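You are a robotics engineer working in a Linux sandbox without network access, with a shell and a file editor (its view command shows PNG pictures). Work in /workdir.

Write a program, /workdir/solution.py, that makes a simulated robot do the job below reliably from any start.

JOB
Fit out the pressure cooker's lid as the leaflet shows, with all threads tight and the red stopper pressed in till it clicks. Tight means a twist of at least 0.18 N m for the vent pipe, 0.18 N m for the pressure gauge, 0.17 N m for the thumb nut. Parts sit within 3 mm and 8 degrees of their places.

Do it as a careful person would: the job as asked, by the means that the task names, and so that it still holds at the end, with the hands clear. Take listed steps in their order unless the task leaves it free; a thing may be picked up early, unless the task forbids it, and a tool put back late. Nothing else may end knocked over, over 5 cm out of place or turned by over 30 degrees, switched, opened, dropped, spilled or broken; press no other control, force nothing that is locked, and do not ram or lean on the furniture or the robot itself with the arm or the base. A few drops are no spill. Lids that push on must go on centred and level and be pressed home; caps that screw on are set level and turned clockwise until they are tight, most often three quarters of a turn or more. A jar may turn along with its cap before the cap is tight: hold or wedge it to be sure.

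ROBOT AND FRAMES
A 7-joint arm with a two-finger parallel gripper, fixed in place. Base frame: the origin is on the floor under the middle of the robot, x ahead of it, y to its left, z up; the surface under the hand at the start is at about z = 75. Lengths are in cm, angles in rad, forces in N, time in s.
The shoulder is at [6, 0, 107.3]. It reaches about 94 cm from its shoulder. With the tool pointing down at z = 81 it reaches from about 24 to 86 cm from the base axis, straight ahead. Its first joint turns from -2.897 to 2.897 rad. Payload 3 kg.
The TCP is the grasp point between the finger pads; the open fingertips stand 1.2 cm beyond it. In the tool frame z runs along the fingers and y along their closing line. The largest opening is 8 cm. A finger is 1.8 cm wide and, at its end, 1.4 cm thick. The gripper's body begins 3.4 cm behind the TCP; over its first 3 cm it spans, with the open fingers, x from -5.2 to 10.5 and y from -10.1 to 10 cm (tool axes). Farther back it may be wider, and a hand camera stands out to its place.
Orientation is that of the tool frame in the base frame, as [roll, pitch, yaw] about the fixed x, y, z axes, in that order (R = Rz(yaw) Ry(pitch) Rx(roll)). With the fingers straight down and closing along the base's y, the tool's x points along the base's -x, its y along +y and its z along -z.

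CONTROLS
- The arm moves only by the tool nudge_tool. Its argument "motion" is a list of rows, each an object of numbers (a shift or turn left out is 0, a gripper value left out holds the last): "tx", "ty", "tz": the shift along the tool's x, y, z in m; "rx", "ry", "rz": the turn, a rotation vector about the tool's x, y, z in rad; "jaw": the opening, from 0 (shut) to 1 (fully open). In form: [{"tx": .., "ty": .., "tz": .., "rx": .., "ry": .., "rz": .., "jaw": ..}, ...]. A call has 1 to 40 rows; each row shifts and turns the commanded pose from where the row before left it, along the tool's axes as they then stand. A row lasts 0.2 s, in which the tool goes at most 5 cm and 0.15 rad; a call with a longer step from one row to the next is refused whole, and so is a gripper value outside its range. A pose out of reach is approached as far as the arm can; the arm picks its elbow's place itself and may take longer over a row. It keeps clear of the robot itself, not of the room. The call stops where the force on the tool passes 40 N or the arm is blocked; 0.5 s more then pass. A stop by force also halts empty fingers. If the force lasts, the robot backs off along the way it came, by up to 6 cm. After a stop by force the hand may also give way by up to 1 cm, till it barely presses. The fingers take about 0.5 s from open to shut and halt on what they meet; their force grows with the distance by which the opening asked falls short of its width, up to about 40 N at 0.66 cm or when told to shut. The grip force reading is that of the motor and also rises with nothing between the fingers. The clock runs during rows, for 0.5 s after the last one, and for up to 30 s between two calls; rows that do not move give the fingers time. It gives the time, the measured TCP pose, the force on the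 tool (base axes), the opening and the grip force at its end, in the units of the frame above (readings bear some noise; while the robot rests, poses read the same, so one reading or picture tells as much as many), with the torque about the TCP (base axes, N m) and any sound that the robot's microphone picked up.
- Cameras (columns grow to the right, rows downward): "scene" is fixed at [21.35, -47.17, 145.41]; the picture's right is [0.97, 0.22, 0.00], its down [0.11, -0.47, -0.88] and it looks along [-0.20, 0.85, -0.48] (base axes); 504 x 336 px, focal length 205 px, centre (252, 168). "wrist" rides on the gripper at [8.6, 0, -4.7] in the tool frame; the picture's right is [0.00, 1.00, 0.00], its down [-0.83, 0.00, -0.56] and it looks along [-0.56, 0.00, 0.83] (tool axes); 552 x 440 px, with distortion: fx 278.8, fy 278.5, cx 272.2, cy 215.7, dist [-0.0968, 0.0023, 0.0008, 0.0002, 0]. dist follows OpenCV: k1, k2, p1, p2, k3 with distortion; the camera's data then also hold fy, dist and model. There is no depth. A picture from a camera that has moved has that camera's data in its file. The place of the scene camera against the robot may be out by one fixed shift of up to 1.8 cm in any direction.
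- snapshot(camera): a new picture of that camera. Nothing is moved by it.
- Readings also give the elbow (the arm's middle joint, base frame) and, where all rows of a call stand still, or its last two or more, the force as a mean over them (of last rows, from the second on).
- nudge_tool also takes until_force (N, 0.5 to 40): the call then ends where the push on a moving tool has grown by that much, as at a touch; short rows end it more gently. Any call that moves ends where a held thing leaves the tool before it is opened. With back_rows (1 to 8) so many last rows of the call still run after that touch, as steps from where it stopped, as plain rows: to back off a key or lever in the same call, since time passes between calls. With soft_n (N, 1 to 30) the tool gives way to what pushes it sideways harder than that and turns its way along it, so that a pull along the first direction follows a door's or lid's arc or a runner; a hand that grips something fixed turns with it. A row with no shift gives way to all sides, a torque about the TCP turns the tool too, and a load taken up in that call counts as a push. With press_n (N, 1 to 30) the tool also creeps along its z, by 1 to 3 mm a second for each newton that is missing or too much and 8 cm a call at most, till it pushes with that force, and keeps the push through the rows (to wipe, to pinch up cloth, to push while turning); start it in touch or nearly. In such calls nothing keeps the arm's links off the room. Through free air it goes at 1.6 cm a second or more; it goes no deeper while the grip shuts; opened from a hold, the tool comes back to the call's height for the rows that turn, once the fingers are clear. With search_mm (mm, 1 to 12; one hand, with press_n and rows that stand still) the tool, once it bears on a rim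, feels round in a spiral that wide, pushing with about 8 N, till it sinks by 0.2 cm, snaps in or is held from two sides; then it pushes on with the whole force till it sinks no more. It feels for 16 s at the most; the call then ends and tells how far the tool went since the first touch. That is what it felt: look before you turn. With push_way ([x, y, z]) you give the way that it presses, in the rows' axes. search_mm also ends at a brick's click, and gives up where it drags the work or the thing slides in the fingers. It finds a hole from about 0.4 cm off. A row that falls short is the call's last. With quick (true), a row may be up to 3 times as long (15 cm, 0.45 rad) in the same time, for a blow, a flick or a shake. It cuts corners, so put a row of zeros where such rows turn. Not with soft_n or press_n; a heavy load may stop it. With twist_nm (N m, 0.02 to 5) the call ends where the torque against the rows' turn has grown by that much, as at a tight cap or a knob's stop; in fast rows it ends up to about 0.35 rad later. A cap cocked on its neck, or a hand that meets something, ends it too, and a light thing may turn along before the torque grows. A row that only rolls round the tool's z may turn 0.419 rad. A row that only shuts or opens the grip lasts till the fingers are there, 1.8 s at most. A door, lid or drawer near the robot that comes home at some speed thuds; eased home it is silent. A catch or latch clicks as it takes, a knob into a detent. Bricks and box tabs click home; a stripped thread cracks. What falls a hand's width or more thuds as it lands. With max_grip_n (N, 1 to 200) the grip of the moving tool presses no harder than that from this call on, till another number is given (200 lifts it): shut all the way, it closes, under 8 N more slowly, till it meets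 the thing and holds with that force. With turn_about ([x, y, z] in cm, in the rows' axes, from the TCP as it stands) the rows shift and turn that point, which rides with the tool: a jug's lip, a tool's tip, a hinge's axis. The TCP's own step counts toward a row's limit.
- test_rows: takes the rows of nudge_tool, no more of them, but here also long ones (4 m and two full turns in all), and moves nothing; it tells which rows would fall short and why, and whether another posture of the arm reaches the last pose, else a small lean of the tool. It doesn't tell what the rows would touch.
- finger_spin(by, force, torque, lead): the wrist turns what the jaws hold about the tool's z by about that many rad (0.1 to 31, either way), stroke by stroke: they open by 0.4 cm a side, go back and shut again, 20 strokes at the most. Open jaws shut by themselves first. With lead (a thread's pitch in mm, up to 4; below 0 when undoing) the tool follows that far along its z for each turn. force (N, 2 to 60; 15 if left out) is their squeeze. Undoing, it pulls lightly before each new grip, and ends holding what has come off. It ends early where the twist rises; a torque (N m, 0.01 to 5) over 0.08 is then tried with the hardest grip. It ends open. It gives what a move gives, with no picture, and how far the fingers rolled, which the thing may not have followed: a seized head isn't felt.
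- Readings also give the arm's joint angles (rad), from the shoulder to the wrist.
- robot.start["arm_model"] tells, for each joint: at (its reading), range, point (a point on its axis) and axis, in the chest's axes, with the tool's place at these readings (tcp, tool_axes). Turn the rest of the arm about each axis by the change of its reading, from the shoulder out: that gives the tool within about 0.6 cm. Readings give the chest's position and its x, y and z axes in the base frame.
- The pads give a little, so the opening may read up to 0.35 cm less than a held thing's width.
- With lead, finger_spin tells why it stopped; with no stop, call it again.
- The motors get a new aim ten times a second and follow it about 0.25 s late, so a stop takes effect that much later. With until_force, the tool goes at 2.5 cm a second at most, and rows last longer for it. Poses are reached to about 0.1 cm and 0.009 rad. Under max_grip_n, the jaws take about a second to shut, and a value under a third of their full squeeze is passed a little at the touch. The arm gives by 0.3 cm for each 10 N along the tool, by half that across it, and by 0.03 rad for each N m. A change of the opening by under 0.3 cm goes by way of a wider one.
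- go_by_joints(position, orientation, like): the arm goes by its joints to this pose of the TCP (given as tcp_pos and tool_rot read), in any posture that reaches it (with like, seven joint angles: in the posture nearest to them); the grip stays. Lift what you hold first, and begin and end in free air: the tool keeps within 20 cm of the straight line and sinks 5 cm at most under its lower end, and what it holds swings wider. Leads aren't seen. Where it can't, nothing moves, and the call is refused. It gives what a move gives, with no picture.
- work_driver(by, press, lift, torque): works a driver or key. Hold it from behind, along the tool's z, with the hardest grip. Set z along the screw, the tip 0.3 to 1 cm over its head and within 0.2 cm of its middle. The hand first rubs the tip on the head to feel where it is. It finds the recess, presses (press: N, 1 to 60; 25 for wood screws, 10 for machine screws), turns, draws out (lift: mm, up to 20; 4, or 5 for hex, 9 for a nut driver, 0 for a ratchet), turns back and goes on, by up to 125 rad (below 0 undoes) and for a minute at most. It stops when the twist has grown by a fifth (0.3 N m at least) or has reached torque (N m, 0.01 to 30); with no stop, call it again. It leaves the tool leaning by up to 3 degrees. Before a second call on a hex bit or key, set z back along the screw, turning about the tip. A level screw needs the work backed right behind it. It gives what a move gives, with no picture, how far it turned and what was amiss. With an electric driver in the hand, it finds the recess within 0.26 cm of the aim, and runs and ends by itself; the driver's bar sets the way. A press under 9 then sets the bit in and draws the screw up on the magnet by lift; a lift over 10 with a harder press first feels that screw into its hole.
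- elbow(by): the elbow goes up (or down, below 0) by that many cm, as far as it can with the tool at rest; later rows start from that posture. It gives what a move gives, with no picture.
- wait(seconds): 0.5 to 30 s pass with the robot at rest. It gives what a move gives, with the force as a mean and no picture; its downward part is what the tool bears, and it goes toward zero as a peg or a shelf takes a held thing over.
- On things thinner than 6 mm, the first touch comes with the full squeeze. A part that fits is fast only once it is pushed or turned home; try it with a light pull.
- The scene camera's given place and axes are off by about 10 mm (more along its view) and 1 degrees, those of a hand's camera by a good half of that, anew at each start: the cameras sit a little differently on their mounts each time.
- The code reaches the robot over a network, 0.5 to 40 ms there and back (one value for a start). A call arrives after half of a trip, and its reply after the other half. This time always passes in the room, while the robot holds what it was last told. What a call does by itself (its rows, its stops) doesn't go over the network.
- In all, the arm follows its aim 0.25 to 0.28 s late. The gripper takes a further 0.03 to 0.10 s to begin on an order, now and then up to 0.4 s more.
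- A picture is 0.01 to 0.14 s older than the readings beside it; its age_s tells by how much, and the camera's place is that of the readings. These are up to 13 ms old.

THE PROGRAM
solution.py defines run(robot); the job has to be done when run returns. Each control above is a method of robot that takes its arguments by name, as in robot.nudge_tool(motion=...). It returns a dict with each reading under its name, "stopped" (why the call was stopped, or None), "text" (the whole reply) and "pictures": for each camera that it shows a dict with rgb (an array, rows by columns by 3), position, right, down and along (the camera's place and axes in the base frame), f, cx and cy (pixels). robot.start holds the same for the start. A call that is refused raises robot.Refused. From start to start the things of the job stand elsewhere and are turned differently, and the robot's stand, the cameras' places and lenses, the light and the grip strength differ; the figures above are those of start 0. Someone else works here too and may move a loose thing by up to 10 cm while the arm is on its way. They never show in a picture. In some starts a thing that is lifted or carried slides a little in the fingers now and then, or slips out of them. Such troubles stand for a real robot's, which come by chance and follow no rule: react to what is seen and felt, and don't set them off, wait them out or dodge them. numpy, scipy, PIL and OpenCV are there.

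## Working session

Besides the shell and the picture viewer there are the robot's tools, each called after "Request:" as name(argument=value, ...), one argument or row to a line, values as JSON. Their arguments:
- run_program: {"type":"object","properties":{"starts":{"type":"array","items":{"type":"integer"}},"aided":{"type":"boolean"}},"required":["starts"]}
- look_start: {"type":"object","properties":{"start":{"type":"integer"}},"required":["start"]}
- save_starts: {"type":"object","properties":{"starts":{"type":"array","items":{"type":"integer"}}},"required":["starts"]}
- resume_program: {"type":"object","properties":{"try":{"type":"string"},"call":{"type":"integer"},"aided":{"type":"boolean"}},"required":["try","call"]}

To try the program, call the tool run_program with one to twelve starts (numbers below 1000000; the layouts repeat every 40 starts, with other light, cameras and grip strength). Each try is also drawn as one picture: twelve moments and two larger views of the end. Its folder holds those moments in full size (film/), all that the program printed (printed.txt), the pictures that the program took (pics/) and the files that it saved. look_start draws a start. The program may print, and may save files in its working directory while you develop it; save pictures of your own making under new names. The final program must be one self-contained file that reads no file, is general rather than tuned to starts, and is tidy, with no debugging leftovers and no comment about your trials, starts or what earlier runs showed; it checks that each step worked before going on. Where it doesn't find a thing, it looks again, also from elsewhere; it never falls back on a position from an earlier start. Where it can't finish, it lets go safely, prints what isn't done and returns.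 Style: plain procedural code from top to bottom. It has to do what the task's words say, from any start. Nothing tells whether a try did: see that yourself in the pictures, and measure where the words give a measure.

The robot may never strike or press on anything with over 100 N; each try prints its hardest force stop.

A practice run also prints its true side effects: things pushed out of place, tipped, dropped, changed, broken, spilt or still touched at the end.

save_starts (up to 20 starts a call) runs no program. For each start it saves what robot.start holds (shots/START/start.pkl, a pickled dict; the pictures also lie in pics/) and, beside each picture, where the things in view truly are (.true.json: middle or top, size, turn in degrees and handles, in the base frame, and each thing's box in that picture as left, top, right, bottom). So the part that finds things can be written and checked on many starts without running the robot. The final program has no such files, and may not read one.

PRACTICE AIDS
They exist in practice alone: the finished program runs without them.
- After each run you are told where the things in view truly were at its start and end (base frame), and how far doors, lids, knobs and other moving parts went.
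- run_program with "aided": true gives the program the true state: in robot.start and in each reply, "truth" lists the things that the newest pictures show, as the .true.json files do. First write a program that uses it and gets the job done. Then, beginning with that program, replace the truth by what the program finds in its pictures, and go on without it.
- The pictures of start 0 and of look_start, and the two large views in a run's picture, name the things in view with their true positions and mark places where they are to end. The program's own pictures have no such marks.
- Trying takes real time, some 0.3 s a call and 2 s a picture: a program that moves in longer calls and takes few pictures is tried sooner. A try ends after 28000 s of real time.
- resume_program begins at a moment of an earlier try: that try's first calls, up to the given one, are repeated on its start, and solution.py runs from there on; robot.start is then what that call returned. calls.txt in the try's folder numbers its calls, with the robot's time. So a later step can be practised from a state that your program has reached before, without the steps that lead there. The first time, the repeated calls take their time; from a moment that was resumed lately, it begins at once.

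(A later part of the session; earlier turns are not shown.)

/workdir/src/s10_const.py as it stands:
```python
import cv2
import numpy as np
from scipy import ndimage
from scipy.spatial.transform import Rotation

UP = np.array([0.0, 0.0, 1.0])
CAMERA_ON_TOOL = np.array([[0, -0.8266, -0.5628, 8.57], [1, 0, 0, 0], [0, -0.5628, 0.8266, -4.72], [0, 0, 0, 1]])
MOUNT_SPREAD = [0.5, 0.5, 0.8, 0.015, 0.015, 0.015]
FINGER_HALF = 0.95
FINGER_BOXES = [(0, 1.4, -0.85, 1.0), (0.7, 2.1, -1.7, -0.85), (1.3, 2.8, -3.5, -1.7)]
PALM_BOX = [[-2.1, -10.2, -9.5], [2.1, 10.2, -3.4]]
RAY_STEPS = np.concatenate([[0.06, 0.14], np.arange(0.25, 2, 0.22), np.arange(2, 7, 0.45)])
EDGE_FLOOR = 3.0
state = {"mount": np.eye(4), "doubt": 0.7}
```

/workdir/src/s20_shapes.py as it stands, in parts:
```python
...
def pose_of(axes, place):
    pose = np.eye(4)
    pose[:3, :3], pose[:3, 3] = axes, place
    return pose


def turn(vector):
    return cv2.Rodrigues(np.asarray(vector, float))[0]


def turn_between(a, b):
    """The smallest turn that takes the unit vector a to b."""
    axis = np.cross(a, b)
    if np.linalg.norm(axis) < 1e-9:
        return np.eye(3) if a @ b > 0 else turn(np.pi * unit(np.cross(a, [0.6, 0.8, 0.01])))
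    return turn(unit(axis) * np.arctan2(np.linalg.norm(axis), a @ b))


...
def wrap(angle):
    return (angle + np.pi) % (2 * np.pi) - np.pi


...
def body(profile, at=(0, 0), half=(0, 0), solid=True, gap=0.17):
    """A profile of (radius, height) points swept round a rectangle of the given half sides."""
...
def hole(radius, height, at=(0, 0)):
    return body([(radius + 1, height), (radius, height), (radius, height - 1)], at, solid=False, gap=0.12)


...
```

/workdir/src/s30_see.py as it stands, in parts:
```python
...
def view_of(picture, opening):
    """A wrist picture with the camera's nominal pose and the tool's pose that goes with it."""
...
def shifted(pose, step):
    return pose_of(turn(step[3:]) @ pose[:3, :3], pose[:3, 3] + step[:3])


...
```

Request:
resume_program(
  try="runs/009_start10",
  call=60,
  aided=true,
)

```text
start 10: the program ran to its end; ended at 382 s after 163 calls; force stops 0; side effects: none; picture: runs/010_start10/film.png
truly, at the start (base frame, cm): cooker lid middle [51.8, 3.8, 78.4], turned -94.0 degrees; fibre washer middle [42.0, 39.0, 77.0], turned -90.0 degrees; fibre washer middle [42.0, 30.0, 77.0], turned -90.0 degrees; valve weight middle [35.1, 49.3, 76.5], turned -167.0 degrees; lock pin middle [71.5, 30.8, 76.6], turned -177.0 degrees; heat shield middle [50.0, -27.5, 77.2], turned -94.0 degrees; lid handle middle [36.1, -34.4, 77.5], turned -94.0 degrees; vent pipe middle [55.8, 51.5, 76.9], turned 74.0 degrees; pressure gauge middle [46.2, 50.2, 76.7], turned -25.0 degrees; safety stopper middle [35.0, 24.3, 76.1], turned -126.0 degrees; thumb nut middle [41.6, -18.6, 76.5], turned -29.0 degrees; thumb nut middle [55.0, -26.5, 76.5], turned -85.0 degrees; valve board middle [53.0, 34.5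, 76.5], turned -90.0 degrees
truly, at the end (base frame, cm): cooker lid middle [51.5, 3.8, 78.4], turned -93.0 degrees; fibre washer middle [57.7, 9.7, 79.5], turned -90.0 degrees; fibre washer middle [56.9, -2.7, 79.5], turned -61.0 degrees; valve weight middle [35.1, 49.3, 76.5], turned -167.0 degrees; lock pin middle [44.1, -0.8, 80.5], turned 161.0 degrees; heat shield middle [50.5, 3.9, 79.2], turned -93.0 degrees; lid handle middle [50.6, 3.8, 82.1], turned -93.0 degrees; vent pipe middle [57.7, 9.6, 81.7], turned -108.0 degrees; pressure gauge middle [53.3, 51.3, 76.7], turned -24.0 degrees; safety stopper middle [44.6, 9.2, 80.0], turned -123.0 degrees; valve board middle [53.0, 34.5, 76.5], turned -90.0 degrees; handle board middle [53.0, -27.7, 76.5], turned -94.0 degrees; cooker lid leaflet middle [87.7, -5.0, 88.3], turned -74.0 degrees
.26]|F: [-0.5,-0.5,-0.6]|M: [0.0,-0.01,0.02]|o: 1.54|g: 10.2|stopped in row 19: FORCE t=345
   TRUE lock pin [([44.2, -0.8, 80.5], 78.9, 160.0, 0)]
   TRUE lock pin [([44.2, -0.8, 80.5], 78.8, 160.0, 0)]
  exact [[-0.11, -0.13, -0.2], [-0.02, 0.07, 0.08], [-0.05, -0.04, 0.07], [0.06, 0.09, -0.07]] t=360
grip clock: 317.9|p: [50.02,-27.48,77.97]|F: [0.4,0.0,-0.1]|mean force: [0.06,0.04,-0.03]|M: [-0.01,-0.03,-0.01]|o: 3.15|g: 17.4 t=363
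lift clock: 320.1|p: [50.0,-27.57,91.9]|F: [0.2,0.4,-2.0]|M: [-0.01,0.03,0.01]|o: 3.15|g: 17.7 t=365
  exact [[0.2, -0.05, 0.05], [-0.08, -0.03, 0.03], [-0.02, 0.06, 0.0], [-0.03, 0.06, 0.0]] t=373
over [50.75  3.82] clock: 326.5|p: [50.7,3.76,83.51]|F: [-0.9,-0.3,-0.5]|M: [0.04,0.04,0.01]|o: 3.15|g: 16.9 t=373
down clock: 333.0|p: [50.66,3.77,80.06]|F: [0.3,-0.2,0.1]|M: [-0.04,0.01,0.03]|o: 3.15|g: 17.4|stopped in row 24: FORCE t=386
   TRUE heat shield [([50.7, 3.7, 79.3], 78.8, -94.0, 0)]
search clock: 343.2|p: [50.48,3.93,80.02]|F: [-0.6,-0.4,-0.5]|mean force: [-0.24,-0.59,6.55]|M: [0.03,-0.01,0.0]|o: 3.15|g: 17.9|the tool went since the first touch: [-0.19,0.16,0.0]|stopped in row 4: it sank and bears again,or is held from two sides; the commanded pose is now the measured one t=417
   TRUE heat shield [([50.5, 3.9, 79.3], 78.8, -93.0, 0)]
   TRUE heat shield [([50.5, 3.9, 79.2], 78.8, -93.0, 0)]
  exact [[-0.13, -0.04, 0.29], [0.0, -0.02, -0.09], [0.09, 0.09, 0.05], [-0.03, -0.05, -0.12]] t=436
grip clock: 364.5|p: [36.09,-34.51,79.51]|F: [-0.3,0.3,-0.5]|mean force: [-0.07,0.08,0.26]|M: [-0.01,0.01,0.01]|o: 2.18|g: 17.6 t=439
lift clock: 366.5|p: [36.14,-34.37,91.91]|F: [0.1,0.2,-1.4]|M: [0.02,0.0,-0.01]|o: 2.18|g: 17.5 t=442
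  exact [[0.05, -0.03, 0.01], [0.05, -0.04, -0.01], [0.06, 0.03, -0.03], [0.05, 0.06, 0.04]] t=451
over [50.75  3.82] clock: 373.3|p: [50.82,3.77,86.91]|F: [-0.2,0.1,-0.8]|M: [0.01,0.0,0.02]|o: 2.18|g: 17.7 t=451
down clock: 376.0|p: [50.74,3.8,86.36]|F: [-1.4,0.2,0.0]|M: [0.03,0.01,0.05]|o: 2.18|g: 18.1|stopped in row 5: FORCE t=456
   TRUE lid handle [([50.8, 3.9, 84.4], 81.8, -93.0, 0)]
search clock: 379.8|p: [50.61,3.75,84.09]|F: [-1.2,0.0,1.3]|mean force: [-1.59,-0.17,2.96]|M: [0.06,-0.02,0.06]|o: 2.18|g: 17.8|the tool went since the first touch: [-0.11,-0.02,-2.2]|stopped in row 4: it sank and bears again,or is held from two sides; the commanded pose is now the measured one t=467
   TRUE lid handle [([50.6, 3.8, 82.1], 79.6, -93.0, 0)]
   TRUE lid handle [([50.6, 3.8, 82.1], 79.6, -93.0, 0)]
```

```bash
cd /workdir; cut -c1-330 $(ls -d runs/* | tail -1)/printed.txt | sed 's/mean force/mF/; s/clock: //'
```

```text
  exact [[-0.08, -0.08, 0.11], [0.0, -0.04, -0.05], [-0.01, 0.0, -0.06], [0.0, 0.0, -0.06]] t=215
grip 195.7|p: [46.1,50.32,77.8]|F: [-0.2,0.4,0.5]|mF: [0.03,0.16,0.02]|M: [-0.01,0.0,0.03]|o: 0.07|g: 0.0 t=218
lift 197.8|p: [46.25,50.17,92.07]|F: [0.9,-0.1,-0.2]|M: [-0.02,0.0,-0.01]|o: 0.07|g: 0.1 t=220
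  exact [[-0.01, -0.03, 0.09], [-0.14, -0.02, 0.08], [-0.04, -0.02, -0.04], [-0.04, -0.02, -0.02]] t=227
over [57.17 -2.78] 205.9|p: [57.23,-2.76,84.1]|F: [-0.1,0.5,-0.1]|M: [-0.01,0.01,-0.01]|o: 0.07|g: 0.0 t=227
down 210.7|p: [57.15,-2.83,82.21]|F: [-0.3,0.4,0.0]|M: [0.02,0.01,-0.02]|o: 0.07|g: 0.0 t=232
   TRUE pressure gauge [([53.3, 51.3, 76.7], 75.0, -24.0, 0)]
spin 212.8|p: [57.14,-2.83,82.21]|F: [0.4,-0.2,-0.1]|mF: [-0.1,-0.29,0.16]|M: [0.0,0.01,-0.02]|o: 0.07|g: 0.0|fingers rolled: 0.0|strokes: 0|stopped: the jaws are shut,and hold nothing t=235
   TRUE pressure gauge [([53.3, 51.3, 76.7], 75.0, -24.0, 0)]
grip 213.6|p: [57.14,-2.83,82.21]|F: [0.2,0.7,-0.3]|mF: [0.05,-0.12,0.29]|M: [0.0,-0.01,0.0]|o: 0.07|g: 0.1 t=237
tw 214.7|p: [57.14,-2.83,82.21]|F: [0.5,0.2,-0.2]|mF: [-0.22,-0.02,-0.02]|M: [-0.01,0.07,-0.05]|o: 0.07|g: 0.0 t=238
tw 215.9|p: [57.14,-2.83,82.21]|F: [-0.6,-0.3,0.6]|mF: [0.21,-0.07,-0.08]|M: [0.0,0.01,0.0]|o: 0.07|g: 0.0 t=238
tw 217.0|p: [57.14,-2.84,82.21]|F: [0.1,0.1,0.1]|mF: [-0.13,-0.15,0.0]|M: [0.01,0.01,-0.02]|o: 0.07|g: 0.2 t=239
tw 218.2|p: [57.19,-2.83,82.19]|F: [0.0,0.9,0.6]|mF: [0.03,-0.11,0.0]|M: [0.0,-0.01,0.01]|o: 0.07|g: 0.0 t=240
tw 219.3|p: [57.19,-2.83,82.19]|F: [0.8,-0.1,-0.5]|mF: [0.08,-0.08,-0.38]|M: [-0.02,0.01,0.03]|o: 0.07|g: 0.1 t=241
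tw 220.4|p: [57.2,-2.84,82.3]|F: [-0.1,-0.3,0.5]|mF: [-0.09,0.03,0.02]|M: [0.01,0.04,0.01]|o: 0.07|g: 0.1 t=242
tw 221.6|p: [57.2,-2.83,82.22]|F: [0.0,-0.3,-0.1]|mF: [-0.09,-0.06,-0.15]|M: [-0.01,0.03,0.0]|o: 0.07|g: 0.1 t=242
tw 222.7|p: [57.2,-2.83,82.22]|F: [0.0,0.0,-0.3]|mF: [0.09,0.36,0.3]|M: [0.0,-0.01,0.0]|o: 0.07|g: 0.0 t=243
   TRUE pressure gauge [([53.3, 51.3, 76.7], 75.0, -24.0, 0)]
  exact [[0.03, -0.11, -0.17], [0.03, -0.03, -0.01], [0.03, 0.03, -0.02], [-0.04, 0.1, 0.08]] t=255
grip 238.4|p: [35.04,24.24,77.35]|F: [0.1,0.1,0.4]|mF: [-0.09,-0.05,0.09]|M: [0.04,0.02,0.0]|o: 1.97|g: 19.1 t=258
lift 240.6|p: [34.96,24.42,92.09]|F: [-0.1,0.4,-1.8]|M: [0.02,-0.01,0.01]|o: 1.97|g: 19.6 t=260
  exact [[-0.17, 0.08, 0.02], [0.08, -0.02, 0.04], [-0.03, -0.02, 0.02], [0.01, 0.1, -0.05]] t=267
over [44.86  9.18] 246.5|p: [44.84,9.17,82.7]|F: [-0.1,-0.2,-0.3]|M: [0.02,-0.02,-0.02]|o: 1.97|g: 18.7 t=267
down 251.7|p: [44.87,9.17,81.16]|F: [0.2,0.0,-0.7]|M: [0.0,-0.03,0.0]|o: 1.97|g: 19.2|heard: snap|stopped in row 16: FORCE t=276
   TRUE safety stopper [([44.8, 9.2, 80.0], 78.9, -125.0, 0)]
press 253.8|p: [44.87,9.17,81.16]|F: [-2.3,-0.9,5.8]|mF: [-2.03,-0.49,4.86]|M: [-0.02,0.08,0.0]|o: 1.97|g: 19.3 t=280
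   TRUE safety stopper [([44.8, 9.2, 80.0], 78.9, -125.0, 0)]
press 256.0|p: [44.87,9.17,81.16]|F: [-3.6,-0.3,10.2]|mF: [-3.7,-0.78,11.19]|M: [-0.01,0.06,-0.02]|o: 1.97|g: 19.6 t=285
   TRUE safety stopper [([44.8, 9.2, 80.0], 78.9, -125.0, 0)]
press 258.2|p: [44.87,9.17,81.14]|F: [-5.6,-2.3,19.1]|mF: [-6.07,-1.32,19.32]|M: [-0.08,0.13,-0.04]|o: 1.97|g: 19.3 t=292
   TRUE safety stopper [([44.8, 9.2, 80.0], 78.9, -125.0, 0)]
down 264.1|p: [44.89,9.23,82.36]|F: [-1.0,-0.3,3.5]|M: [-0.06,0.09,0.04]|o: 0.0|g: 21.6|heard: snap|stopped in row 8: FORCE t=299
press 266.3|p: [44.9,9.23,82.36]|F: [-3.1,-0.5,11.1]|mF: [-3.29,-0.67,11.52]|M: [-0.04,0.15,0.01]|o: 0.0|g: 20.9 t=302
   TRUE safety stopper [([44.8, 9.2, 80.0], 78.9, -125.0, 0)]
press 268.5|p: [44.91,9.24,82.36]|F: [-3.9,-1.0,21.6]|mF: [-4.35,-1.27,19.62]|M: [-0.1,0.18,0.0]|o: 0.0|g: 21.6 t=307
   TRUE safety stopper [([44.8, 9.2, 80.0], 78.9, -125.0, 0)]
press 270.7|p: [44.92,9.24,82.35]|F: [-6.0,-1.7,29.1]|mF: [-5.8,-2.14,27.55]|M: [-0.1,0.22,-0.04]|o: 0.0|g: 21.5 t=312
   TRUE safety stopper [([44.8, 9.2, 80.0], 78.9, -124.0, 0)]
SHORT [71.5 30.8 92. ] 0.51 0.004 275.1 | tcp_pos: [71.33, 31.23, 92.21] | tool_rot: [3.141, -0.002, -2.731] | contact_force: [0.1, 0.8, 0.3] | moment: [-0.01, 0.05, 0.01] | opening: 7.96 | grasp_force: 0.0 | joint angles: [0.391, 0.702, 0.073, 1.424, -0.054, 1.019, 0.065] | elbow: [30.58, 11.1, 126.06] | joints allow a t
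  exact [[0.1, 0.12, 0.04], [-0.03, -0.06, 0.03], [-0.04, -0.06, 0.02], [-0.06, -0.06, -0.12]] t=324
grip 285.4|p: [71.52,30.87,78.38]|F: [0.4,0.2,-0.3]|mF: [0.1,-0.11,0.01]|M: [0.01,-0.02,0.01]|o: 1.55|g: 10.0 t=326
lift 287.3|p: [71.61,30.66,91.93]|F: [-1.0,-0.3,-1.1]|M: [-0.02,-0.03,-0.03]|o: 1.55|g: 9.6 t=328
  exact [[-0.03, -0.05, 0.26], [-0.05, 0.04, -0.07], [-0.04, -0.04, 0.03], [-0.07, 0.06, -0.08]] t=337
over [44.26 -0.8 ] 294.4|p: [44.32,-0.74,84.64]|F: [0.7,-0.4,0.2]|M: [0.02,-0.02,-0.01]|o: 1.55|g: 9.8 t=337
down 299.7|p: [44.28,-0.77,82.26]|F: [-0.5,-0.5,-0.6]|M: [0.0,-0.01,0.02]|o: 1.54|g: 10.2|stopped in row 19: FORCE t=345
   TRUE lock pin [([44.2, -0.8, 80.5], 78.9, 160.0, 0)]
   TRUE lock pin [([44.2, -0.8, 80.5], 78.8, 160.0, 0)]
  exact [[-0.11, -0.13, -0.2], [-0.02, 0.07, 0.08], [-0.05, -0.04, 0.07], [0.06, 0.09, -0.07]] t=360
grip 317.9|p: [50.02,-27.48,77.97]|F: [0.4,0.0,-0.1]|mF: [0.06,0.04,-0.03]|M: [-0.01,-0.03,-0.01]|o: 3.15|g: 17.4 t=363
lift 320.1|p: [50.0,-27.57,91.9]|F: [0.2,0.4,-2.0]|M: [-0.01,0.03,0.01]|o: 3.15|g: 17.7 t=365
  exact [[0.2, -0.05, 0.05], [-0.08, -0.03, 0.03], [-0.02, 0.06, 0.0], [-0.03, 0.06, 0.0]] t=373
over [50.75  3.82] 326.5|p: [50.7,3.76,83.51]|F: [-0.9,-0.3,-0.5]|M: [0.04,0.04,0.01]|o: 3.15|g: 16.9 t=373
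down 333.0|p: [50.66,3.77,80.06]|F: [0.3,-0.2,0.1]|M: [-0.04,0.01,0.03]|o: 3.15|g: 17.4|stopped in row 24: FORCE t=386
   TRUE heat shield [([50.7, 3.7, 79.3], 78.8, -94.0, 0)]
search 343.2|p: [50.48,3.93,80.02]|F: [-0.6,-0.4,-0.5]|mF: [-0.24,-0.59,6.55]|M: [0.03,-0.01,0.0]|o: 3.15|g: 17.9|the tool went since the first touch: [-0.19,0.16,0.0]|stopped in row 4: it sank and bears again,or is held from two sides; the commanded pose is now the measured one t=417
   TRUE heat shield [([50.5, 3.9, 79.3], 78.8, -93.0, 0)]
   TRUE heat shield [([50.5, 3.9, 79.2], 78.8, -93.0, 0)]
  exact [[-0.13, -0.04, 0.29], [0.0, -0.02, -0.09], [0.09, 0.09, 0.05], [-0.03, -0.05, -0.12]] t=436
grip 364.5|p: [36.09,-34.51,79.51]|F: [-0.3,0.3,-0.5]|mF: [-0.07,0.08,0.26]|M: [-0.01,0.01,0.01]|o: 2.18|g: 17.6 t=439
lift 366.5|p: [36.14,-34.37,91.91]|F: [0.1,0.2,-1.4]|M: [0.02,0.0,-0.01]|o: 2.18|g: 17.5 t=442
  exact [[0.05, -0.03, 0.01], [0.05, -0.04, -0.01], [0.06, 0.03, -0.03], [0.05, 0.06, 0.04]] t=451
over [50.75  3.82] 373.3|p: [50.82,3.77,86.91]|F: [-0.2,0.1,-0.8]|M: [0.01,0.0,0.02]|o: 2.18|g: 17.7 t=451
down 376.0|p: [50.74,3.8,86.36]|F: [-1.4,0.2,0.0]|M: [0.03,0.01,0.05]|o: 2.18|g: 18.1|stopped in row 5: FORCE t=456
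   TRUE lid handle [([50.8, 3.9, 84.4], 81.8, -93.0, 0)]
search 379.8|p: [50.61,3.75,84.09]|F: [-1.2,0.0,1.3]|mF: [-1.59,-0.17,2.96]|M: [0.06,-0.02,0.06]|o: 2.18|g: 17.8|the tool went since the first touch: [-0.11,-0.02,-2.2]|stopped in row 4: it sank and bears again,or is held from two sides; the commanded pose is now the measured one t=467
   TRUE lid handle [([50.6, 3.8, 82.1], 79.6, -93.0, 0)]
   TRUE lid handle [([50.6, 3.8, 82.1], 79.6, -93.0, 0)]
```

```bash
cd /workdir; df -h . | tail -1; cat > src/s25_models.py <<'E'


def peg(radius, low, high, at=(0, 0), gap=0.17):
    return body([(radius + 1, low), (radius, low), (radius, high), (0, high)], at, gap=gap)


def socket(radius, bore, low, high, at):
    return body([(radius + 1, low), (radius, low), (radius, high), (bore, high), (bore, low)], at)


def block(half_x, half_y, low, high, at=(0, 0), gap=0.5):
    return body([(0, low), (0.02, low), (0.02, high), (0, high)], at, (half_x - 0.02, half_y - 0.02), gap=gap)


def mushroom(stem, head, neck, height, bevel, gap):
    return body([(0, 0), (stem - 0.1, 0), (stem, 0.1), (stem, neck), (head, neck), (head, height - bevel),
                 (head - bevel, height), (0, height)], gap=gap)


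def strip(radius, height):
    return [body([(0, 0), (radius, 0), (radius, height), (0, height)], half=(STUD_X, 0), gap=0.3),
            hole(0.35, height, (-STUD_X, 0)), hole(0.35, height, (STUD_X, 0))]


# The lid's frame lies in the middle of its flat top, with y toward the two threaded bosses.
VENT, DIAL, RELIEF, LOCK = (-6.2, 5.8), (6.2, 5.8), (-5.0, -7.2), (5.0, -7.2)
STUD_X, STUD_Y = 6.2, -1.0
LID_DISH = [body([(0, -3.8), (16.4, -3.8), (16.4, -2.2), (12.2, 0), (0, 0)], gap=0.6)]
LID_FITTINGS = ([body([(2.5, 0), (1.3, 0), (1.3, 0.38), (0.49, 0.38), (0.49, 1.88), (0, 1.88)], at) for at in (VENT, DIAL)]
                + [peg(0.29, 0, 3.0, (x, STUD_Y)) for x in (-STUD_X, STUD_X)]
                + [socket(1.2, 0.72, 0, 1.12, RELIEF), socket(0.95, 0.52, 0, 2.02, LOCK)])

# Each part's frame lies in the middle of its foot, with z up along its axis.
SHAPES = {
    "washer": [body([(0.58, 0), (0.6, 0), (1.3, 0), (1.3, 0.6), (0.58, 0.6), (0.58, 0)])],
    "vent pipe": [body([(0, 0), (1.32, 0), (1.32, 1.55), (0.4, 1.55), (0.4, 3.68), (0.28, 3.8), (0, 3.8)], gap=0.14)],
    "gauge": [mushroom(1.1, 2.39, 1.93, 3.4, 0.21, 0.22)],
    "stopper": [mushroom(0.59, 1.04, 1.1, 2.2, 0.1, 0.13)],
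    "lock pin": [mushroom(0.39, 0.79, 2.1, 3.3, 0.08, 0.12)],
    "heat shield": strip(1.58, 0.8),
    "handle": strip(1.28, 0.9) + [block(0.47, 0.8, 0.9, 3.5, (x, 0), 0.3) for x in (-2.7, 2.7)]
    + [body([(0, 3.5), (0.2, 3.5), (0.34, 3.64), (0.34, 4.79), (0.2, 4.93), (0, 4.93)], half=(2.91, 0.72), gap=0.3)],
    "thumb nut": [body([(0.32, 1), (0.32, 0), (1.15, 0), (1.15, 1.4), (0.32, 1.4), (0.32, 0.4)], gap=0.14)],
    "weight": [body([(0, 0), (1.6, 0), (1.6, 2.81), (1.41, 3.0), (0, 3.0)]),
               body([(1.9, 1.6), (1.6, 1.85), (1.62, 2.8)], solid=False)],
}
E
cat > src/s40_arm.py <<'E'


# ---------------------------------------------------------------- the arm

def act(robot, control, **arguments):
    """Run a control and note its readings."""
    reply = getattr(robot, control)(**arguments)
    note(reply)
    return reply


def note(reply):
    state["tool"] = pose_of(Rotation.from_euler("xyz", reply["tool_rot"]).as_matrix(), reply["tcp_pos"])
    state["opening"], state["joints"] = reply["opening"], np.array(reply["joint angles"])


def bearing_of(place):
    return np.arctan2(place[1] - state["shoulder"][1], place[0] - state["shoulder"][0])


def range_of(place):
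    return np.hypot(*(np.asarray(place)[:2] - state["shoulder"][:2]))


def around(bearing, distance, height):
    return np.array([*(state["shoulder"][:2] + distance * heading(bearing)[:2]), height])


def heading(yaw):
    return np.array([np.cos(yaw), np.sin(yaw), 0.0])


def hand_down(place, yaw):
    """The tool pointing down, with its camera looking along the yaw."""
    return pose_of(turn([0, 0, yaw]) @ np.diag([-1.0, 1, -1]), place)


def aim_camera(target, yaw, distance, slope):
    """The tool's pose from which the camera looks at the target, along the yaw and down by the slope."""
    axes = turn([0, 0, yaw]) @ turn([0, slope - CAMERA_SLOPE, 0]) @ np.diag([-1.0, 1, -1])
    eye = target + distance * (np.sin(slope) * UP - np.cos(slope) * heading(yaw))
    return pose_of(axes, eye - axes @ CAMERA_ON_TOOL[:3, 3])


def lean_and_yaw(pose):
    """A tool's orientation as a lean from straight down and a yaw within the wrist's travel."""
    lean = turn_between(-UP, pose[:3, 2])
    ahead = -lean.T @ pose[:3, 0]
    middle = bearing_of(pose[:3, 3]) + WRIST_MIDDLE
    return cv2.Rodrigues(lean)[0].ravel(), middle + wrap(np.arctan2(ahead[1], ahead[0]) - middle)


def line_of(start, goal, step=3.5):
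    """Poses from start to goal that keep off the robot's stand and unwind the wrist the right way."""
    (lean0, yaw0), (lean1, yaw1) = lean_and_yaw(start), lean_and_yaw(goal)
    shift = goal[:3, 3] - start[:3, 3]
    swing = np.hypot(np.linalg.norm(lean1 - lean0), yaw1 - yaw0)
    count = int(max(np.linalg.norm(shift) / step, swing / 0.11)) + 1
    nearest = min(36.0, range_of(start[:3, 3]), range_of(goal[:3, 3]))
    poses = []
    for t in np.arange(1, count + 1) / count:
        place = start[:3, 3] + t * shift
        place = around(bearing_of(place), max(range_of(place), nearest - 0.05), place[2])
        axes = turn(lean0 + t * (lean1 - lean0)) @ hand_down(place, yaw0 + t * (yaw1 - yaw0))[:3, :3]
        poses.append(pose_of(axes, place))
    return poses


def follow(robot, poses, opening=None, **options):
    """Take the tool through the poses; gives the last reply."""
    for first in range(0, len(poses), 40):
        rows = []
        for pose in poses[first:first + 40]:
            step = np.linalg.inv(state["aim"]) @ pose
            values = [*(step[:3, 3] / 100), *cv2.Rodrigues(step[:3, :3])[0].ravel()]
            rows.append({key: float(value) for key, value in zip(("tx", "ty", "tz", "rx", "ry", "rz"), values)})
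            state["aim"] = pose
        if opening is not None:
            rows[0]["jaw"] = float(np.clip(opening / WIDEST, 0, 1))
        reply = act(robot, "nudge_tool", motion=rows, **options)
        if reply["stopped"] or not close_to(state["tool"], state["aim"], 1.0, 0.05):
            state["aim"] = state["tool"]
            break
    return reply


def close_to(pose, other, distance, angle):
    return (np.linalg.norm(pose[:3, 3] - other[:3, 3]) < distance
            and np.linalg.norm(cv2.Rodrigues(pose[:3, :3].T @ other[:3, :3])[0]) < angle)


def move(robot, goal, step=3.5, **options):
    return follow(robot, line_of(state["aim"], goal, step), **options)


def look(robot):
    """Let the arm come to rest and take a picture with the hand's camera."""
    act(robot, "wait", seconds=0.5)
    view = view_of(robot.snapshot(camera="wrist")["pictures"]["wrist"], state["opening"])
    drift = cv2.Rodrigues(state["tool"][:3, :3] @ state["aim"][:3, :3].T)[0].ravel()
    state["aim"] = shifted(state["aim"], 0.5 * np.concatenate([state["tool"][:3, 3] - state["aim"][:3, 3], drift]))
    return view
E
cat >> src/s10_const.py <<'E'
CAMERA_SLOPE = np.arctan2(0.8266, 0.5628)
WRIST_MIDDLE = 0.785
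WIDEST = 8.0
E
cat > tools/logger.py <<'E'


import json as _json, time as _time
class _Log:
    def __init__(self, robot):
        self.r = robot; self.start = robot.start; self.Refused = robot.Refused; self.n = 0; self.t0 = _time.time()
        self.f = open("log.jsonl", "w"); self.truth = robot.start.get("truth")
        self.f.write(_json.dumps(dict(n=0, call="start", text=robot.start["text"], truth=self.truth, arm=robot.start.get("arm_model"))) + "\n")
    def __getattr__(self, name):
        def call(**kw):
            r = getattr(self.r, name)(**kw); self.n += 1
            if "truth" in r: self.truth = r["truth"]
            a = {k: (len(v) if k == "motion" else v) for k, v in kw.items()}
            self.f.write(_json.dumps(dict(n=self.n, call=name, args=a, t=round(_time.time() - self.t0, 1), cpu=round(_time.process_time(), 1), text=r["text"], tag=state.get("tag"), opening=state.get("opening"),
                truth=r.get("truth") if name == "snapshot" else None, mount=state["mount"].tolist() if name == "snapshot" else None), default=lambda o: np.asarray(o).tolist()) + "\n"); self.f.flush()
            return r
        return call
_run = run
def run(robot):
    _run(_Log(robot))
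E
cat src/s*.py > solution.py; cat >> solution.py <<'E'
def run(robot):
    note(robot.start); state['aim']=state['tool']; state['shoulder']=np.array(robot.start['chest position'])+robot.start['arm_model']['point'][0]
    lid=np.array([t for t in robot.start['truth'] if t['name']=='cooker lid'][0]['centre']);lid[2]=79.5
    def go(p,tag):
        for k in range(3):
            r=move(robot,p,opening=8)
            if close_to(state['tool'],p,1,.05):break
            print(tag,'short',r['text'])
        state['tag']=tag;look(robot)
    b=bearing_of(state['tool'][:3,3])
    go(aim_camera(around(b,58,75),b,44,np.radians(65)),'first')
    b=bearing_of(lid)
    for yaw,d,el in ((0,27,66),(-1.6,21,56),(-.5,19,46),(.7,21,62),(1.8,19,48),(3.0,22,60)):
        go(aim_camera(lid,b+yaw,d,np.radians(el)),'lid')
    go(aim_camera(around(b,50,75),b,38,np.radians(70)),'ring')
    for db,r in ((-26,50),(-52,50),(-46,76),(-27,76),(-9,76),(9,76),(27,76),(46,76),(52,50),(26,50)):
        a=b+np.radians(db)
        go(aim_camera(around(a,r,75),a,38,np.radians(70)),'ring')
E
cat tools/logger.py >> solution.py
```

```text
/dev/vda        252G  1.6G   80G   2% /
```

Request:
run_program(
  starts=[1,5,7,9,15,20,29,30,34,36,38,16],
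  aided=true,
)

```text
start 1: the program ran to its end; ended at 66 s after 54 calls; force stops 0; side effects: none; picture: runs/011_start1/film.png
truly, at the start (base frame, cm): cooker lid middle [35.3, 43.3, 78.4], turned -47.0 degrees; fibre washer middle [6.1, 61.8, 77.0], turned -46.0 degrees; fibre washer middle [12.3, 55.3, 77.0], turned -46.0 degrees; valve weight middle [2.7, 65.5, 77.3], turned -124.0 degrees; lock pin middle [24.0, 76.7, 77.4], turned -12.0 degrees; heat shield middle [61.2, 18.2, 77.2], turned -44.0 degrees; lid handle middle [69.4, 23.5, 78.3], turned -88.0 degrees; vent pipe middle [-3.3, 58.3, 76.9], turned -132.0 degrees; pressure gauge middle [16.4, 64.3, 77.5], turned -165.0 degrees; safety stopper middle [18.5, 84.0, 75.9], turned 128.0 degrees; thumb nut middle [54.0, 30.9, 75.7], turned 143.0 degrees; thumb nut middle [50.7, 4.3, 75.7], turned 91.0 degrees; handle board middle [63.3, 20.4, 76.5], turned -44.0 degrees
truly, at the end (base frame, cm): cooker lid middle [35.3, 43.3, 78.4], turned -47.0 degrees; fibre washer middle [6.1, 61.8, 77.0], turned -46.0 degrees; fibre washer middle [12.3, 55.3, 77.0], turned -46.0 degrees; valve weight middle [2.7, 65.5, 77.3], turned -124.0 degrees; lock pin middle [24.0, 76.7, 77.4], turned -12.0 degrees; heat shield middle [61.2, 18.2, 77.2], turned -44.0 degrees; lid handle middle [69.4, 23.5, 78.3], turned -88.0 degrees; vent pipe middle [-3.3, 58.3, 76.9], turned -132.0 degrees; pressure gauge middle [16.4, 64.3, 77.5], turned -165.0 degrees; safety stopper middle [18.5, 84.0, 75.9], turned 128.0 degrees; thumb nut middle [54.0, 30.9, 75.7], turned 143.0 degrees; thumb nut middle [50.7, 4.3, 75.7], turned 91.0 degrees; valve board middle [17.1, 66.1, 76.5], turned -46.0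 degrees

start 5: the program ran to its end; ended at 63 s after 54 calls; force stops 0; side effects: none; picture: runs/011_start5/film.png
truly, at the start (base frame, cm): cooker lid middle [46.3, 40.8, 78.4], turned -44.0 degrees; fibre washer middle [16.3, 57.3, 77.0], turned -45.0 degrees; fibre washer middle [22.6, 50.9, 77.0], turned -45.0 degrees; valve weight middle [16.5, 70.0, 76.6], turned 42.0 degrees; lock pin middle [40.8, 81.2, 75.8], turned 127.0 degrees; heat shield middle [67.5, 17.3, 77.2], turned -45.0 degrees; lid handle middle [79.3, 18.0, 78.3], turned 153.0 degrees; vent pipe middle [9.8, 60.5, 77.3], turned 59.0 degrees; pressure gauge middle [43.4, 76.8, 76.7], turned -62.0 degrees; safety stopper middle [20.5, 42.9, 76.1], turned -157.0 degrees; thumb nut middle [71.0, 1.5, 75.7], turned -170.0 degrees; thumb nut middle [64.1, 29.3, 76.1], turned -17.0 degrees; valve board middle [27.2, 61.9, 76.5], turned -45.0 degrees
truly, at the end (base frame, cm): cooker lid middle [46.3, 40.8, 78.4], turned -44.0 degrees; fibre washer middle [16.3, 57.3, 77.0], turned -45.0 degrees; fibre washer middle [22.6, 50.9, 77.0], turned -45.0 degrees; valve weight middle [16.5, 70.0, 76.6], turned 42.0 degrees; lock pin middle [40.8, 81.2, 75.8], turned 127.0 degrees; heat shield middle [67.5, 17.3, 77.2], turned -45.0 degrees; lid handle middle [79.3, 18.0, 78.3], turned 153.0 degrees; vent pipe middle [9.8, 60.5, 77.3], turned 59.0 degrees; pressure gauge middle [43.4, 76.8, 76.7], turned -62.0 degrees; safety stopper middle [20.5, 42.9, 76.1], turned -157.0 degrees; thumb nut middle [71.0, 1.5, 75.7], turned -170.0 degrees; thumb nut middle [64.1, 29.3, 76.1], turned -17.0 degrees; valve board middle [27.2, 61.9, 76.5], turned -45.0 degrees

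start 7: the program ran to its end; ended at 64 s after 54 calls; force stops 0; side effects: none; picture: runs/011_start7/film.png
truly, at the start (base frame, cm): cooker lid middle [41.0, 39.6, 78.4], turned -40.0 degrees; fibre washer middle [9.2, 57.3, 77.0], turned -45.0 degrees; fibre washer middle [15.6, 50.9, 77.0], turned -45.0 degrees; valve weight middle [20.1, 58.8, 77.3], turned -25.0 degrees; lock pin middle [37.5, 78.0, 76.6], turned -84.0 degrees; heat shield middle [60.5, 17.3, 77.2], turned -45.0 degrees; lid handle middle [71.1, 18.0, 78.3], turned -21.0 degrees; vent pipe middle [20.8, 68.6, 77.7], turned 161.0 degrees; pressure gauge middle [13.6, 72.5, 76.8], turned -68.0 degrees; safety stopper middle [3.3, 60.1, 76.1], turned 26.0 degrees; thumb nut middle [58.0, 26.6, 76.5], turned -153.0 degrees; thumb nut middle [52.5, 7.1, 76.1], turned 60.0 degrees; valve board middle [20.2, 61.9, 76.5], turned -45.0 degrees
truly, at the end (base frame, cm): cooker lid middle [41.0, 39.6, 78.4], turned -40.0 degrees; fibre washer middle [9.2, 57.3, 77.0], turned -45.0 degrees; fibre washer middle [15.6, 50.9, 77.0], turned -45.0 degrees; valve weight middle [20.1, 58.8, 77.3], turned -25.0 degrees; lock pin middle [37.5, 78.0, 76.6], turned -84.0 degrees; heat shield middle [60.5, 17.3, 77.2], turned -45.0 degrees; lid handle middle [71.1, 18.0, 78.3], turned -21.0 degrees; vent pipe middle [20.8, 68.6, 77.7], turned 161.0 degrees; pressure gauge middle [13.6, 72.5, 76.8], turned -68.0 degrees; safety stopper middle [3.3, 60.1, 76.1], turned 26.0 degrees; thumb nut middle [58.0, 26.6, 76.5], turned -153.0 degrees; thumb nut middle [52.5, 7.1, 76.1], turned 60.0 degrees; valve board middle [20.2, 61.9, 76.5], turned -45.0 degrees

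start 9: the program ran to its end; ended at 68 s after 54 calls; force stops 0; side effects: none; picture: runs/011_start9/film.png
truly, at the start (base frame, cm): cooker lid middle [45.9, 43.7, 78.4], turned -43.0 degrees; fibre washer middle [12.6, 61.7, 77.0], turned -47.0 degrees; fibre washer middle [18.7, 55.2, 77.0], turned -47.0 degrees; valve weight middle [14.2, 67.1, 77.3], turned -138.0 degrees; lock pin middle [37.5, 69.4, 77.4], turned -70.0 degrees; heat shield middle [64.0, 20.9, 77.2], turned -45.0 degrees; lid handle middle [74.7, 21.8, 78.3], turned 158.0 degrees; vent pipe middle [20.1, 83.3, 76.1], turned -159.0 degrees; pressure gauge middle [26.0, 70.2, 77.5], turned -140.0 degrees; safety stopper middle [32.1, 62.1, 76.9], turned 20.0 degrees; thumb nut middle [40.3, 20.9, 75.7], turned -133.0 degrees; thumb nut middle [74.4, 10.9, 75.7], turned 106.0 degrees; valve board middle [23.7, 66.0, 76.5], turned -47.0 degrees
truly, at the end (base frame, cm): cooker lid middle [45.9, 43.7, 78.4], turned -43.0 degrees; fibre washer middle [12.6, 61.7, 77.0], turned -47.0 degrees; fibre washer middle [18.7, 55.2, 77.0], turned -47.0 degrees; valve weight middle [14.2, 67.1, 77.3], turned -138.0 degrees; lock pin middle [37.5, 69.4, 77.4], turned -70.0 degrees; heat shield middle [64.0, 20.9, 77.2], turned -45.0 degrees; lid handle middle [74.7, 21.8, 78.3], turned 158.0 degrees; vent pipe middle [20.1, 83.3, 76.1], turned -159.0 degrees; pressure gauge middle [26.0, 70.2, 77.5], turned -140.0 degrees; safety stopper middle [32.1, 62.1, 76.9], turned 20.0 degrees; thumb nut middle [40.3, 20.9, 75.7], turned -133.0 degrees; thumb nut middle [74.4, 10.9, 75.7], turned 106.0 degrees; valve board middle [23.7, 66.0, 76.5], turned -47.0 degrees

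start 15: the program ran to its end; ended at 62 s after 54 calls; force stops 0; side effects: none; picture: runs/011_start15/film.png
truly, at the start (base frame, cm): cooker lid middle [44.9, 37.1, 78.4], turned -45.0 degrees; fibre washer middle [12.7, 53.7, 77.0], turned -45.0 degrees; fibre washer middle [19.1, 47.4, 77.0], turned -45.0 degrees; valve weight middle [39.0, 55.0, 76.6], turned -129.0 degrees; lock pin middle [18.0, 57.4, 77.4], turned -169.0 degrees; heat shield middle [65.0, 14.2, 77.2], turned -44.0 degrees; lid handle middle [76.1, 15.5, 78.3], turned 127.0 degrees; vent pipe middle [37.4, 75.3, 76.9], turned -32.0 degrees; pressure gauge middle [18.8, 70.3, 76.8], turned 159.0 degrees; safety stopper middle [3.1, 61.8, 76.1], turned 25.0 degrees; thumb nut middle [46.9, 6.3, 75.7], turned -167.0 degrees; thumb nut middle [53.7, 2.9, 75.7], turned -112.0 degrees; handle board middle [67.1, 16.4, 76.5], turned -44.0 degrees
truly, at the end (base frame, cm): cooker lid middle [44.9, 37.1, 78.4], turned -45.0 degrees; fibre washer middle [12.7, 53.7, 77.0], turned -45.0 degrees; fibre washer middle [19.1, 47.4, 77.0], turned -45.0 degrees; valve weight middle [39.0, 55.0, 76.6], turned -129.0 degrees; lock pin middle [18.0, 57.4, 77.4], turned -169.0 degrees; heat shield middle [65.0, 14.2, 77.2], turned -44.0 degrees; lid handle middle [76.1, 15.5, 78.3], turned 127.0 degrees; vent pipe middle [37.4, 75.3, 76.9], turned -32.0 degrees; pressure gauge middle [18.8, 70.3, 76.8], turned 159.0 degrees; safety stopper middle [3.1, 61.8, 76.1], turned 25.0 degrees; thumb nut middle [46.9, 6.3, 75.7], turned -167.0 degrees; thumb nut middle [53.7, 2.9, 75.7], turned -112.0 degrees; valve board middle [23.7, 58.3, 76.5], turned -45.0 degrees

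start 20: the program ran to its end; ended at 70 s after 54 calls; force stops 0; side effects: none; picture: runs/011_start20/film.png
truly, at the start (base frame, cm): cooker lid middle [52.0, 44.2, 78.4], turned -45.0 degrees; fibre washer middle [19.8, 60.8, 77.0], turned -45.0 degrees; fibre washer middle [26.2, 54.4, 77.0], turned -45.0 degrees; valve weight middle [17.7, 77.3, 76.5], turned -164.0 degrees; lock pin middle [30.3, 63.4, 77.4], turned 16.0 degrees; heat shield middle [69.8, 21.0, 77.2], turned -44.0 degrees; lid handle middle [77.8, 24.5, 78.3], turned 132.0 degrees; vent pipe middle [10.6, 58.3, 76.9], turned -52.0 degrees; pressure gauge middle [22.6, 48.5, 76.7], turned 98.0 degrees; safety stopper middle [17.7, 71.5, 76.1], turned 170.0 degrees; thumb nut middle [78.9, 41.6, 75.7], turned 157.0 degrees; thumb nut middle [48.2, 20.2, 75.7], turned -89.0 degrees
truly, at the end (base frame, cm): cooker lid middle [52.0, 44.2, 78.4], turned -45.0 degrees; fibre washer middle [19.8, 60.8, 77.0], turned -45.0 degrees; fibre washer middle [26.2, 54.4, 77.0], turned -45.0 degrees; valve weight middle [17.7, 77.3, 76.5], turned -164.0 degrees; lock pin middle [30.3, 63.4, 77.4], turned 16.0 degrees; heat shield middle [69.8, 21.0, 77.2], turned -44.0 degrees; lid handle middle [77.8, 24.5, 78.3], turned 132.0 degrees; vent pipe middle [10.6, 58.3, 76.9], turned -52.0 degrees; pressure gauge middle [22.6, 48.5, 76.7], turned 98.0 degrees; safety stopper middle [17.7, 71.5, 76.1], turned 170.0 degrees; thumb nut middle [78.9, 41.6, 75.7], turned 157.0 degrees; thumb nut middle [48.2, 20.2, 75.7], turned -89.0 degrees; valve board middle [30.8, 65.4, 76.5], turned -45.0 degrees

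start 29: the program ran to its end; ended at 63 s after 54 calls; force stops 0; side effects: none; picture: runs/011_start29/film.png
truly, at the start (base frame, cm): cooker lid middle [49.9, 35.6, 78.4], turned -132.0 degrees; fibre washer middle [25.8, 46.4, 77.0], turned -45.0 degrees; valve weight middle [45.4, 70.1, 76.5], turned 130.0 degrees; lock pin middle [49.1, 66.0, 76.6], turned 118.0 degrees; heat shield middle [71.1, 13.8, 77.2], turned -45.0 degrees; lid handle middle [74.5, 23.3, 78.3], turned -41.0 degrees; vent pipe middle [27.1, 64.5, 77.7], turned -70.0 degrees; pressure gauge middle [15.9, 63.9, 76.7], turned -65.0 degrees; safety stopper middle [33.7, 68.3, 76.9], turned -174.0 degrees; thumb nut middle [86.4, 7.0, 75.7], turned 92.0 degrees; thumb nut middle [56.7, 5.5, 75.7], turned -84.0 degrees; handle board middle [73.2, 15.9, 76.5], turned -45.0 degrees
truly, at the end (base frame, cm): cooker lid middle [49.9, 35.6, 78.4], turned -132.0 degrees; fibre washer middle [19.4, 52.7, 77.0], turned -45.0 degrees; fibre washer middle [25.8, 46.4, 77.0], turned -45.0 degrees; valve weight middle [45.4, 70.1, 76.5], turned 130.0 degrees; lock pin middle [49.1, 66.0, 76.6], turned 118.0 degrees; heat shield middle [71.1, 13.8, 77.2], turned -45.0 degrees; lid handle middle [74.5, 23.3, 78.3], turned -41.0 degrees; vent pipe middle [27.1, 64.5, 77.7], turned -70.0 degrees; pressure gauge middle [15.9, 63.9, 76.7], turned -65.0 degrees; safety stopper middle [33.7, 68.3, 76.9], turned -174.0 degrees; thumb nut middle [56.7, 5.5, 75.7], turned -84.0 degrees; valve board middle [30.4, 57.3, 76.5], turned -45.0 degrees

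start 30: the program ran to its end; ended at 66 s after 54 calls; force stops 0; side effects: none; picture: runs/011_start30/film.png
truly, at the start (base frame, cm): cooker lid middle [39.5, 40.3, 78.4], turned -48.0 degrees; fibre washer middle [9.2, 57.3, 77.0], turned -45.0 degrees; fibre washer middle [15.6, 50.9, 77.0], turned -45.0 degrees; valve weight middle [32.1, 73.8, 76.5], turned 79.0 degrees; lock pin middle [18.7, 75.3, 76.6], turned -20.0 degrees; heat shield middle [61.1, 19.3, 77.2], turned -43.0 degrees; lid handle middle [54.6, 2.7, 76.2], turned 136.0 degrees; vent pipe middle [40.4, 74.0, 76.9], turned -138.0 degrees; pressure gauge middle [21.1, 53.7, 77.5], turned -113.0 degrees; safety stopper middle [29.0, 67.2, 76.9], turned 75.0 degrees; thumb nut middle [70.7, 4.8, 75.7], turned 11.0 degrees; thumb nut middle [74.5, 26.7, 76.5], turned -49.0 degrees; valve board middle [20.1, 61.8, 76.5], turned -45.0 degrees
truly, at the end (base frame, cm): cooker lid middle [39.5, 40.3, 78.4], turned -48.0 degrees; fibre washer middle [9.2, 57.3, 77.0], turned -45.0 degrees; fibre washer middle [15.6, 50.9, 77.0], turned -45.0 degrees; valve weight middle [32.1, 73.8, 76.5], turned 79.0 degrees; lock pin middle [18.7, 75.3, 76.6], turned -20.0 degrees; heat shield middle [61.1, 19.3, 77.2], turned -43.0 degrees; lid handle middle [54.6, 2.7, 76.2], turned 136.0 degrees; vent pipe middle [40.4, 74.0, 76.9], turned -138.0 degrees; pressure gauge middle [21.1, 53.7, 77.5], turned -113.0 degrees; safety stopper middle [29.0, 67.2, 76.9], turned 75.0 degrees; thumb nut middle [70.7, 4.8, 75.7], turned 11.0 degrees; thumb nut middle [74.5, 26.7, 76.5], turned -49.0 degrees; valve board middle [20.1, 61.8, 76.5], turned -45.0 degrees

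start 34: the program ran to its end; ended at 63 s after 54 calls; force stops 0; side effects: none; picture: runs/011_start34/film.png
truly, at the start (base frame, cm): cooker lid middle [55.2, 33.1, 78.4], turned -45.0 degrees; fibre washer middle [23.2, 51.0, 77.0], turned -40.0 degrees; fibre washer middle [30.1, 45.2, 77.0], turned -40.0 degrees; valve weight middle [18.8, 43.5, 76.5], turned 176.0 degrees; lock pin middle [41.9, 43.2, 76.7], turned -82.0 degrees; heat shield middle [74.6, 10.3, 77.2], turned -45.0 degrees; lid handle middle [82.2, 20.4, 78.3], turned 109.0 degrees; vent pipe middle [37.4, 21.0, 76.9], turned -136.0 degrees; pressure gauge middle [33.7, 59.0, 77.5], turned -66.0 degrees; safety stopper middle [23.3, 56.2, 76.9], turned 40.0 degrees; thumb nut middle [86.4, 27.4, 75.7], turned -157.0 degrees; thumb nut middle [57.1, 4.0, 75.7], turned -149.0 degrees; valve board middle [33.8, 56.4, 76.5], turned -40.0 degrees
truly, at the end (base frame, cm): cooker lid middle [55.2, 33.1, 78.4], turned -45.0 degrees; fibre washer middle [23.2, 51.0, 77.0], turned -40.0 degrees; fibre washer middle [30.1, 45.2, 77.0], turned -40.0 degrees; valve weight middle [18.8, 43.5, 76.5], turned 176.0 degrees; lock pin middle [41.9, 43.2, 76.7], turned -82.0 degrees; heat shield middle [74.6, 10.3, 77.2], turned -45.0 degrees; lid handle middle [82.2, 20.4, 78.3], turned 109.0 degrees; vent pipe middle [37.4, 21.0, 76.9], turned -136.0 degrees; pressure gauge middle [33.7, 59.0, 77.5], turned -66.0 degrees; safety stopper middle [23.3, 56.2, 76.9], turned 40.0 degrees; thumb nut middle [86.4, 27.4, 75.7], turned -157.0 degrees; thumb nut middle [57.1, 4.0, 75.7], turned -149.0 degrees; valve board middle [33.8, 56.4, 76.5], turned -40.0 degrees

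start 36: the program ran to its end; ended at 63 s after 54 calls; force stops 0; side effects: none; picture: runs/011_start36/film.png
truly, at the start (base frame, cm): cooker lid middle [47.7, 32.7, 78.4], turned 129.0 degrees; valve weight middle [41.6, 64.4, 77.3], turned 22.0 degrees; heat shield middle [71.1, 13.8, 77.2], turned -45.0 degrees; lid handle middle [81.8, 19.2, 78.3], turned 97.0 degrees; pressure gauge middle [30.8, 77.7, 76.7], turned 165.0 degrees; thumb nut middle [61.5, 0.7, 75.7], turned 127.0 degrees; thumb nut middle [66.3, 9.8, 76.5], turned 67.0 degrees; handle board middle [73.2, 15.9, 76.5], turned -45.0 degrees
truly, at the end (base frame, cm): cooker lid middle [47.7, 32.7, 78.4], turned 129.0 degrees; fibre washer middle [19.8, 53.7, 77.0], turned -45.0 degrees; fibre washer middle [26.2, 47.4, 77.0], turned -45.0 degrees; valve weight middle [41.6, 64.4, 77.3], turned 22.0 degrees; lock pin middle [35.4, 72.3, 77.4], turned 137.0 degrees; heat shield middle [71.1, 13.8, 77.2], turned -45.0 degrees; lid handle middle [81.8, 19.2, 78.3], turned 97.0 degrees; vent pipe middle [32.0, 63.6, 77.7], turned 1.0 degrees; pressure gauge middle [30.8, 77.7, 76.7], turned 165.0 degrees; safety stopper middle [33.2, 52.0, 76.9], turned 168.0 degrees; thumb nut middle [61.5, 0.7, 75.7], turned 127.0 degrees; thumb nut middle [66.3, 9.8, 76.5], turned 67.0 degrees; valve board middle [30.8, 58.3, 76.5], turned -45.0 degrees

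start 38: the program ran to its end; ended at 66 s after 54 calls; force stops 0; side effects: none; picture: runs/011_start38/film.png
truly, at the start (base frame, cm): cooker lid middle [48.4, 40.7, 78.4], turned -45.0 degrees; fibre washer middle [16.3, 57.3, 77.0], turned -45.0 degrees; fibre washer middle [22.6, 50.9, 77.0], turned -45.0 degrees; valve weight middle [6.0, 56.8, 76.5], turned 54.0 degrees; lock pin middle [19.0, 76.2, 76.6], turned 154.0 degrees; heat shield middle [69.1, 16.4, 77.2], turned -40.0 degrees; lid handle middle [79.9, 19.7, 78.3], turned 177.0 degrees; vent pipe middle [29.9, 45.5, 76.3], turned -152.0 degrees; pressure gauge middle [26.9, 69.0, 77.5], turned -104.0 degrees; safety stopper middle [28.3, 32.6, 76.1], turned -36.0 degrees; thumb nut middle [70.8, 35.8, 75.7], turned 35.0 degrees; thumb nut middle [56.4, 5.6, 75.7], turned 124.0 degrees; valve board middle [27.2, 61.9, 76.5], turned -45.0 degrees
truly, at the end (base frame, cm): cooker lid middle [48.4, 40.7, 78.4], turned -45.0 degrees; fibre washer middle [16.3, 57.3, 77.0], turned -45.0 degrees; fibre washer middle [22.6, 50.9, 77.0], turned -45.0 degrees; valve weight middle [6.0, 56.8, 76.5], turned 54.0 degrees; lock pin middle [19.0, 76.2, 76.6], turned 154.0 degrees; heat shield middle [69.1, 16.4, 77.2], turned -40.0 degrees; lid handle middle [79.9, 19.7, 78.3], turned 177.0 degrees; vent pipe middle [29.9, 45.5, 76.3], turned -152.0 degrees; pressure gauge middle [26.9, 69.0, 77.5], turned -104.0 degrees; safety stopper middle [28.3, 32.6, 76.1], turned -36.0 degrees; thumb nut middle [70.8, 35.8, 75.7], turned 35.0 degrees; thumb nut middle [56.4, 5.6, 75.7], turned 124.0 degrees; valve board middle [27.2, 61.9, 76.5], turned -45.0 degrees

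start 16: the program ran to its end; ended at 64 s after 54 calls; force stops 0; side effects: none; picture: runs/011_start16/film.png
truly, at the start (base frame, cm): cooker lid middle [63.2, -4.6, 78.4], turned -89.0 degrees; fibre washer middle [51.2, 28.8, 77.0], turned -85.0 degrees; fibre washer middle [52.0, 19.9, 77.0], turned -85.0 degrees; valve weight middle [89.1, 23.2, 76.5], turned -20.0 degrees; lock pin middle [55.7, 33.9, 77.4], turned 123.0 degrees; heat shield middle [60.7, -37.2, 77.2], turned -87.0 degrees; lid handle middle [45.6, -37.7, 77.5], turned -91.0 degrees; vent pipe middle [83.4, 23.6, 76.9], turned 89.0 degrees; pressure gauge middle [57.3, 25.0, 77.5], turned -72.0 degrees; safety stopper middle [43.5, 21.3, 76.1], turned 66.0 degrees; thumb nut middle [55.6, -37.7, 76.5], turned 96.0 degrees; thumb nut middle [55.8, -32.0, 76.5], turned -87.0 degrees
truly, at the end (base frame, cm): cooker lid middle [63.2, -4.6, 78.4], turned -89.0 degrees; fibre washer middle [51.2, 28.8, 77.0], turned -85.0 degrees; fibre washer middle [52.0, 19.9, 77.0], turned -85.0 degrees; valve weight middle [89.1, 23.2, 76.5], turned -20.0 degrees; lock pin middle [55.7, 33.9, 77.4], turned 123.0 degrees; heat shield middle [60.7, -37.2, 77.2], turned -87.0 degrees; lid handle middle [45.6, -37.7, 77.5], turned -91.0 degrees; vent pipe middle [83.4, 23.6, 76.9], turned 89.0 degrees; pressure gauge middle [57.3, 25.0, 77.5], turned -72.0 degrees; safety stopper middle [43.5, 21.3, 76.1], turned 66.0 degrees; thumb nut middle [55.6, -37.7, 76.5], turned 96.0 degrees; thumb nut middle [55.8, -32.0, 76.5], turned -87.0 degrees; valve board middle [62.5, 25.3, 76.5], turned -85.0 degrees
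```

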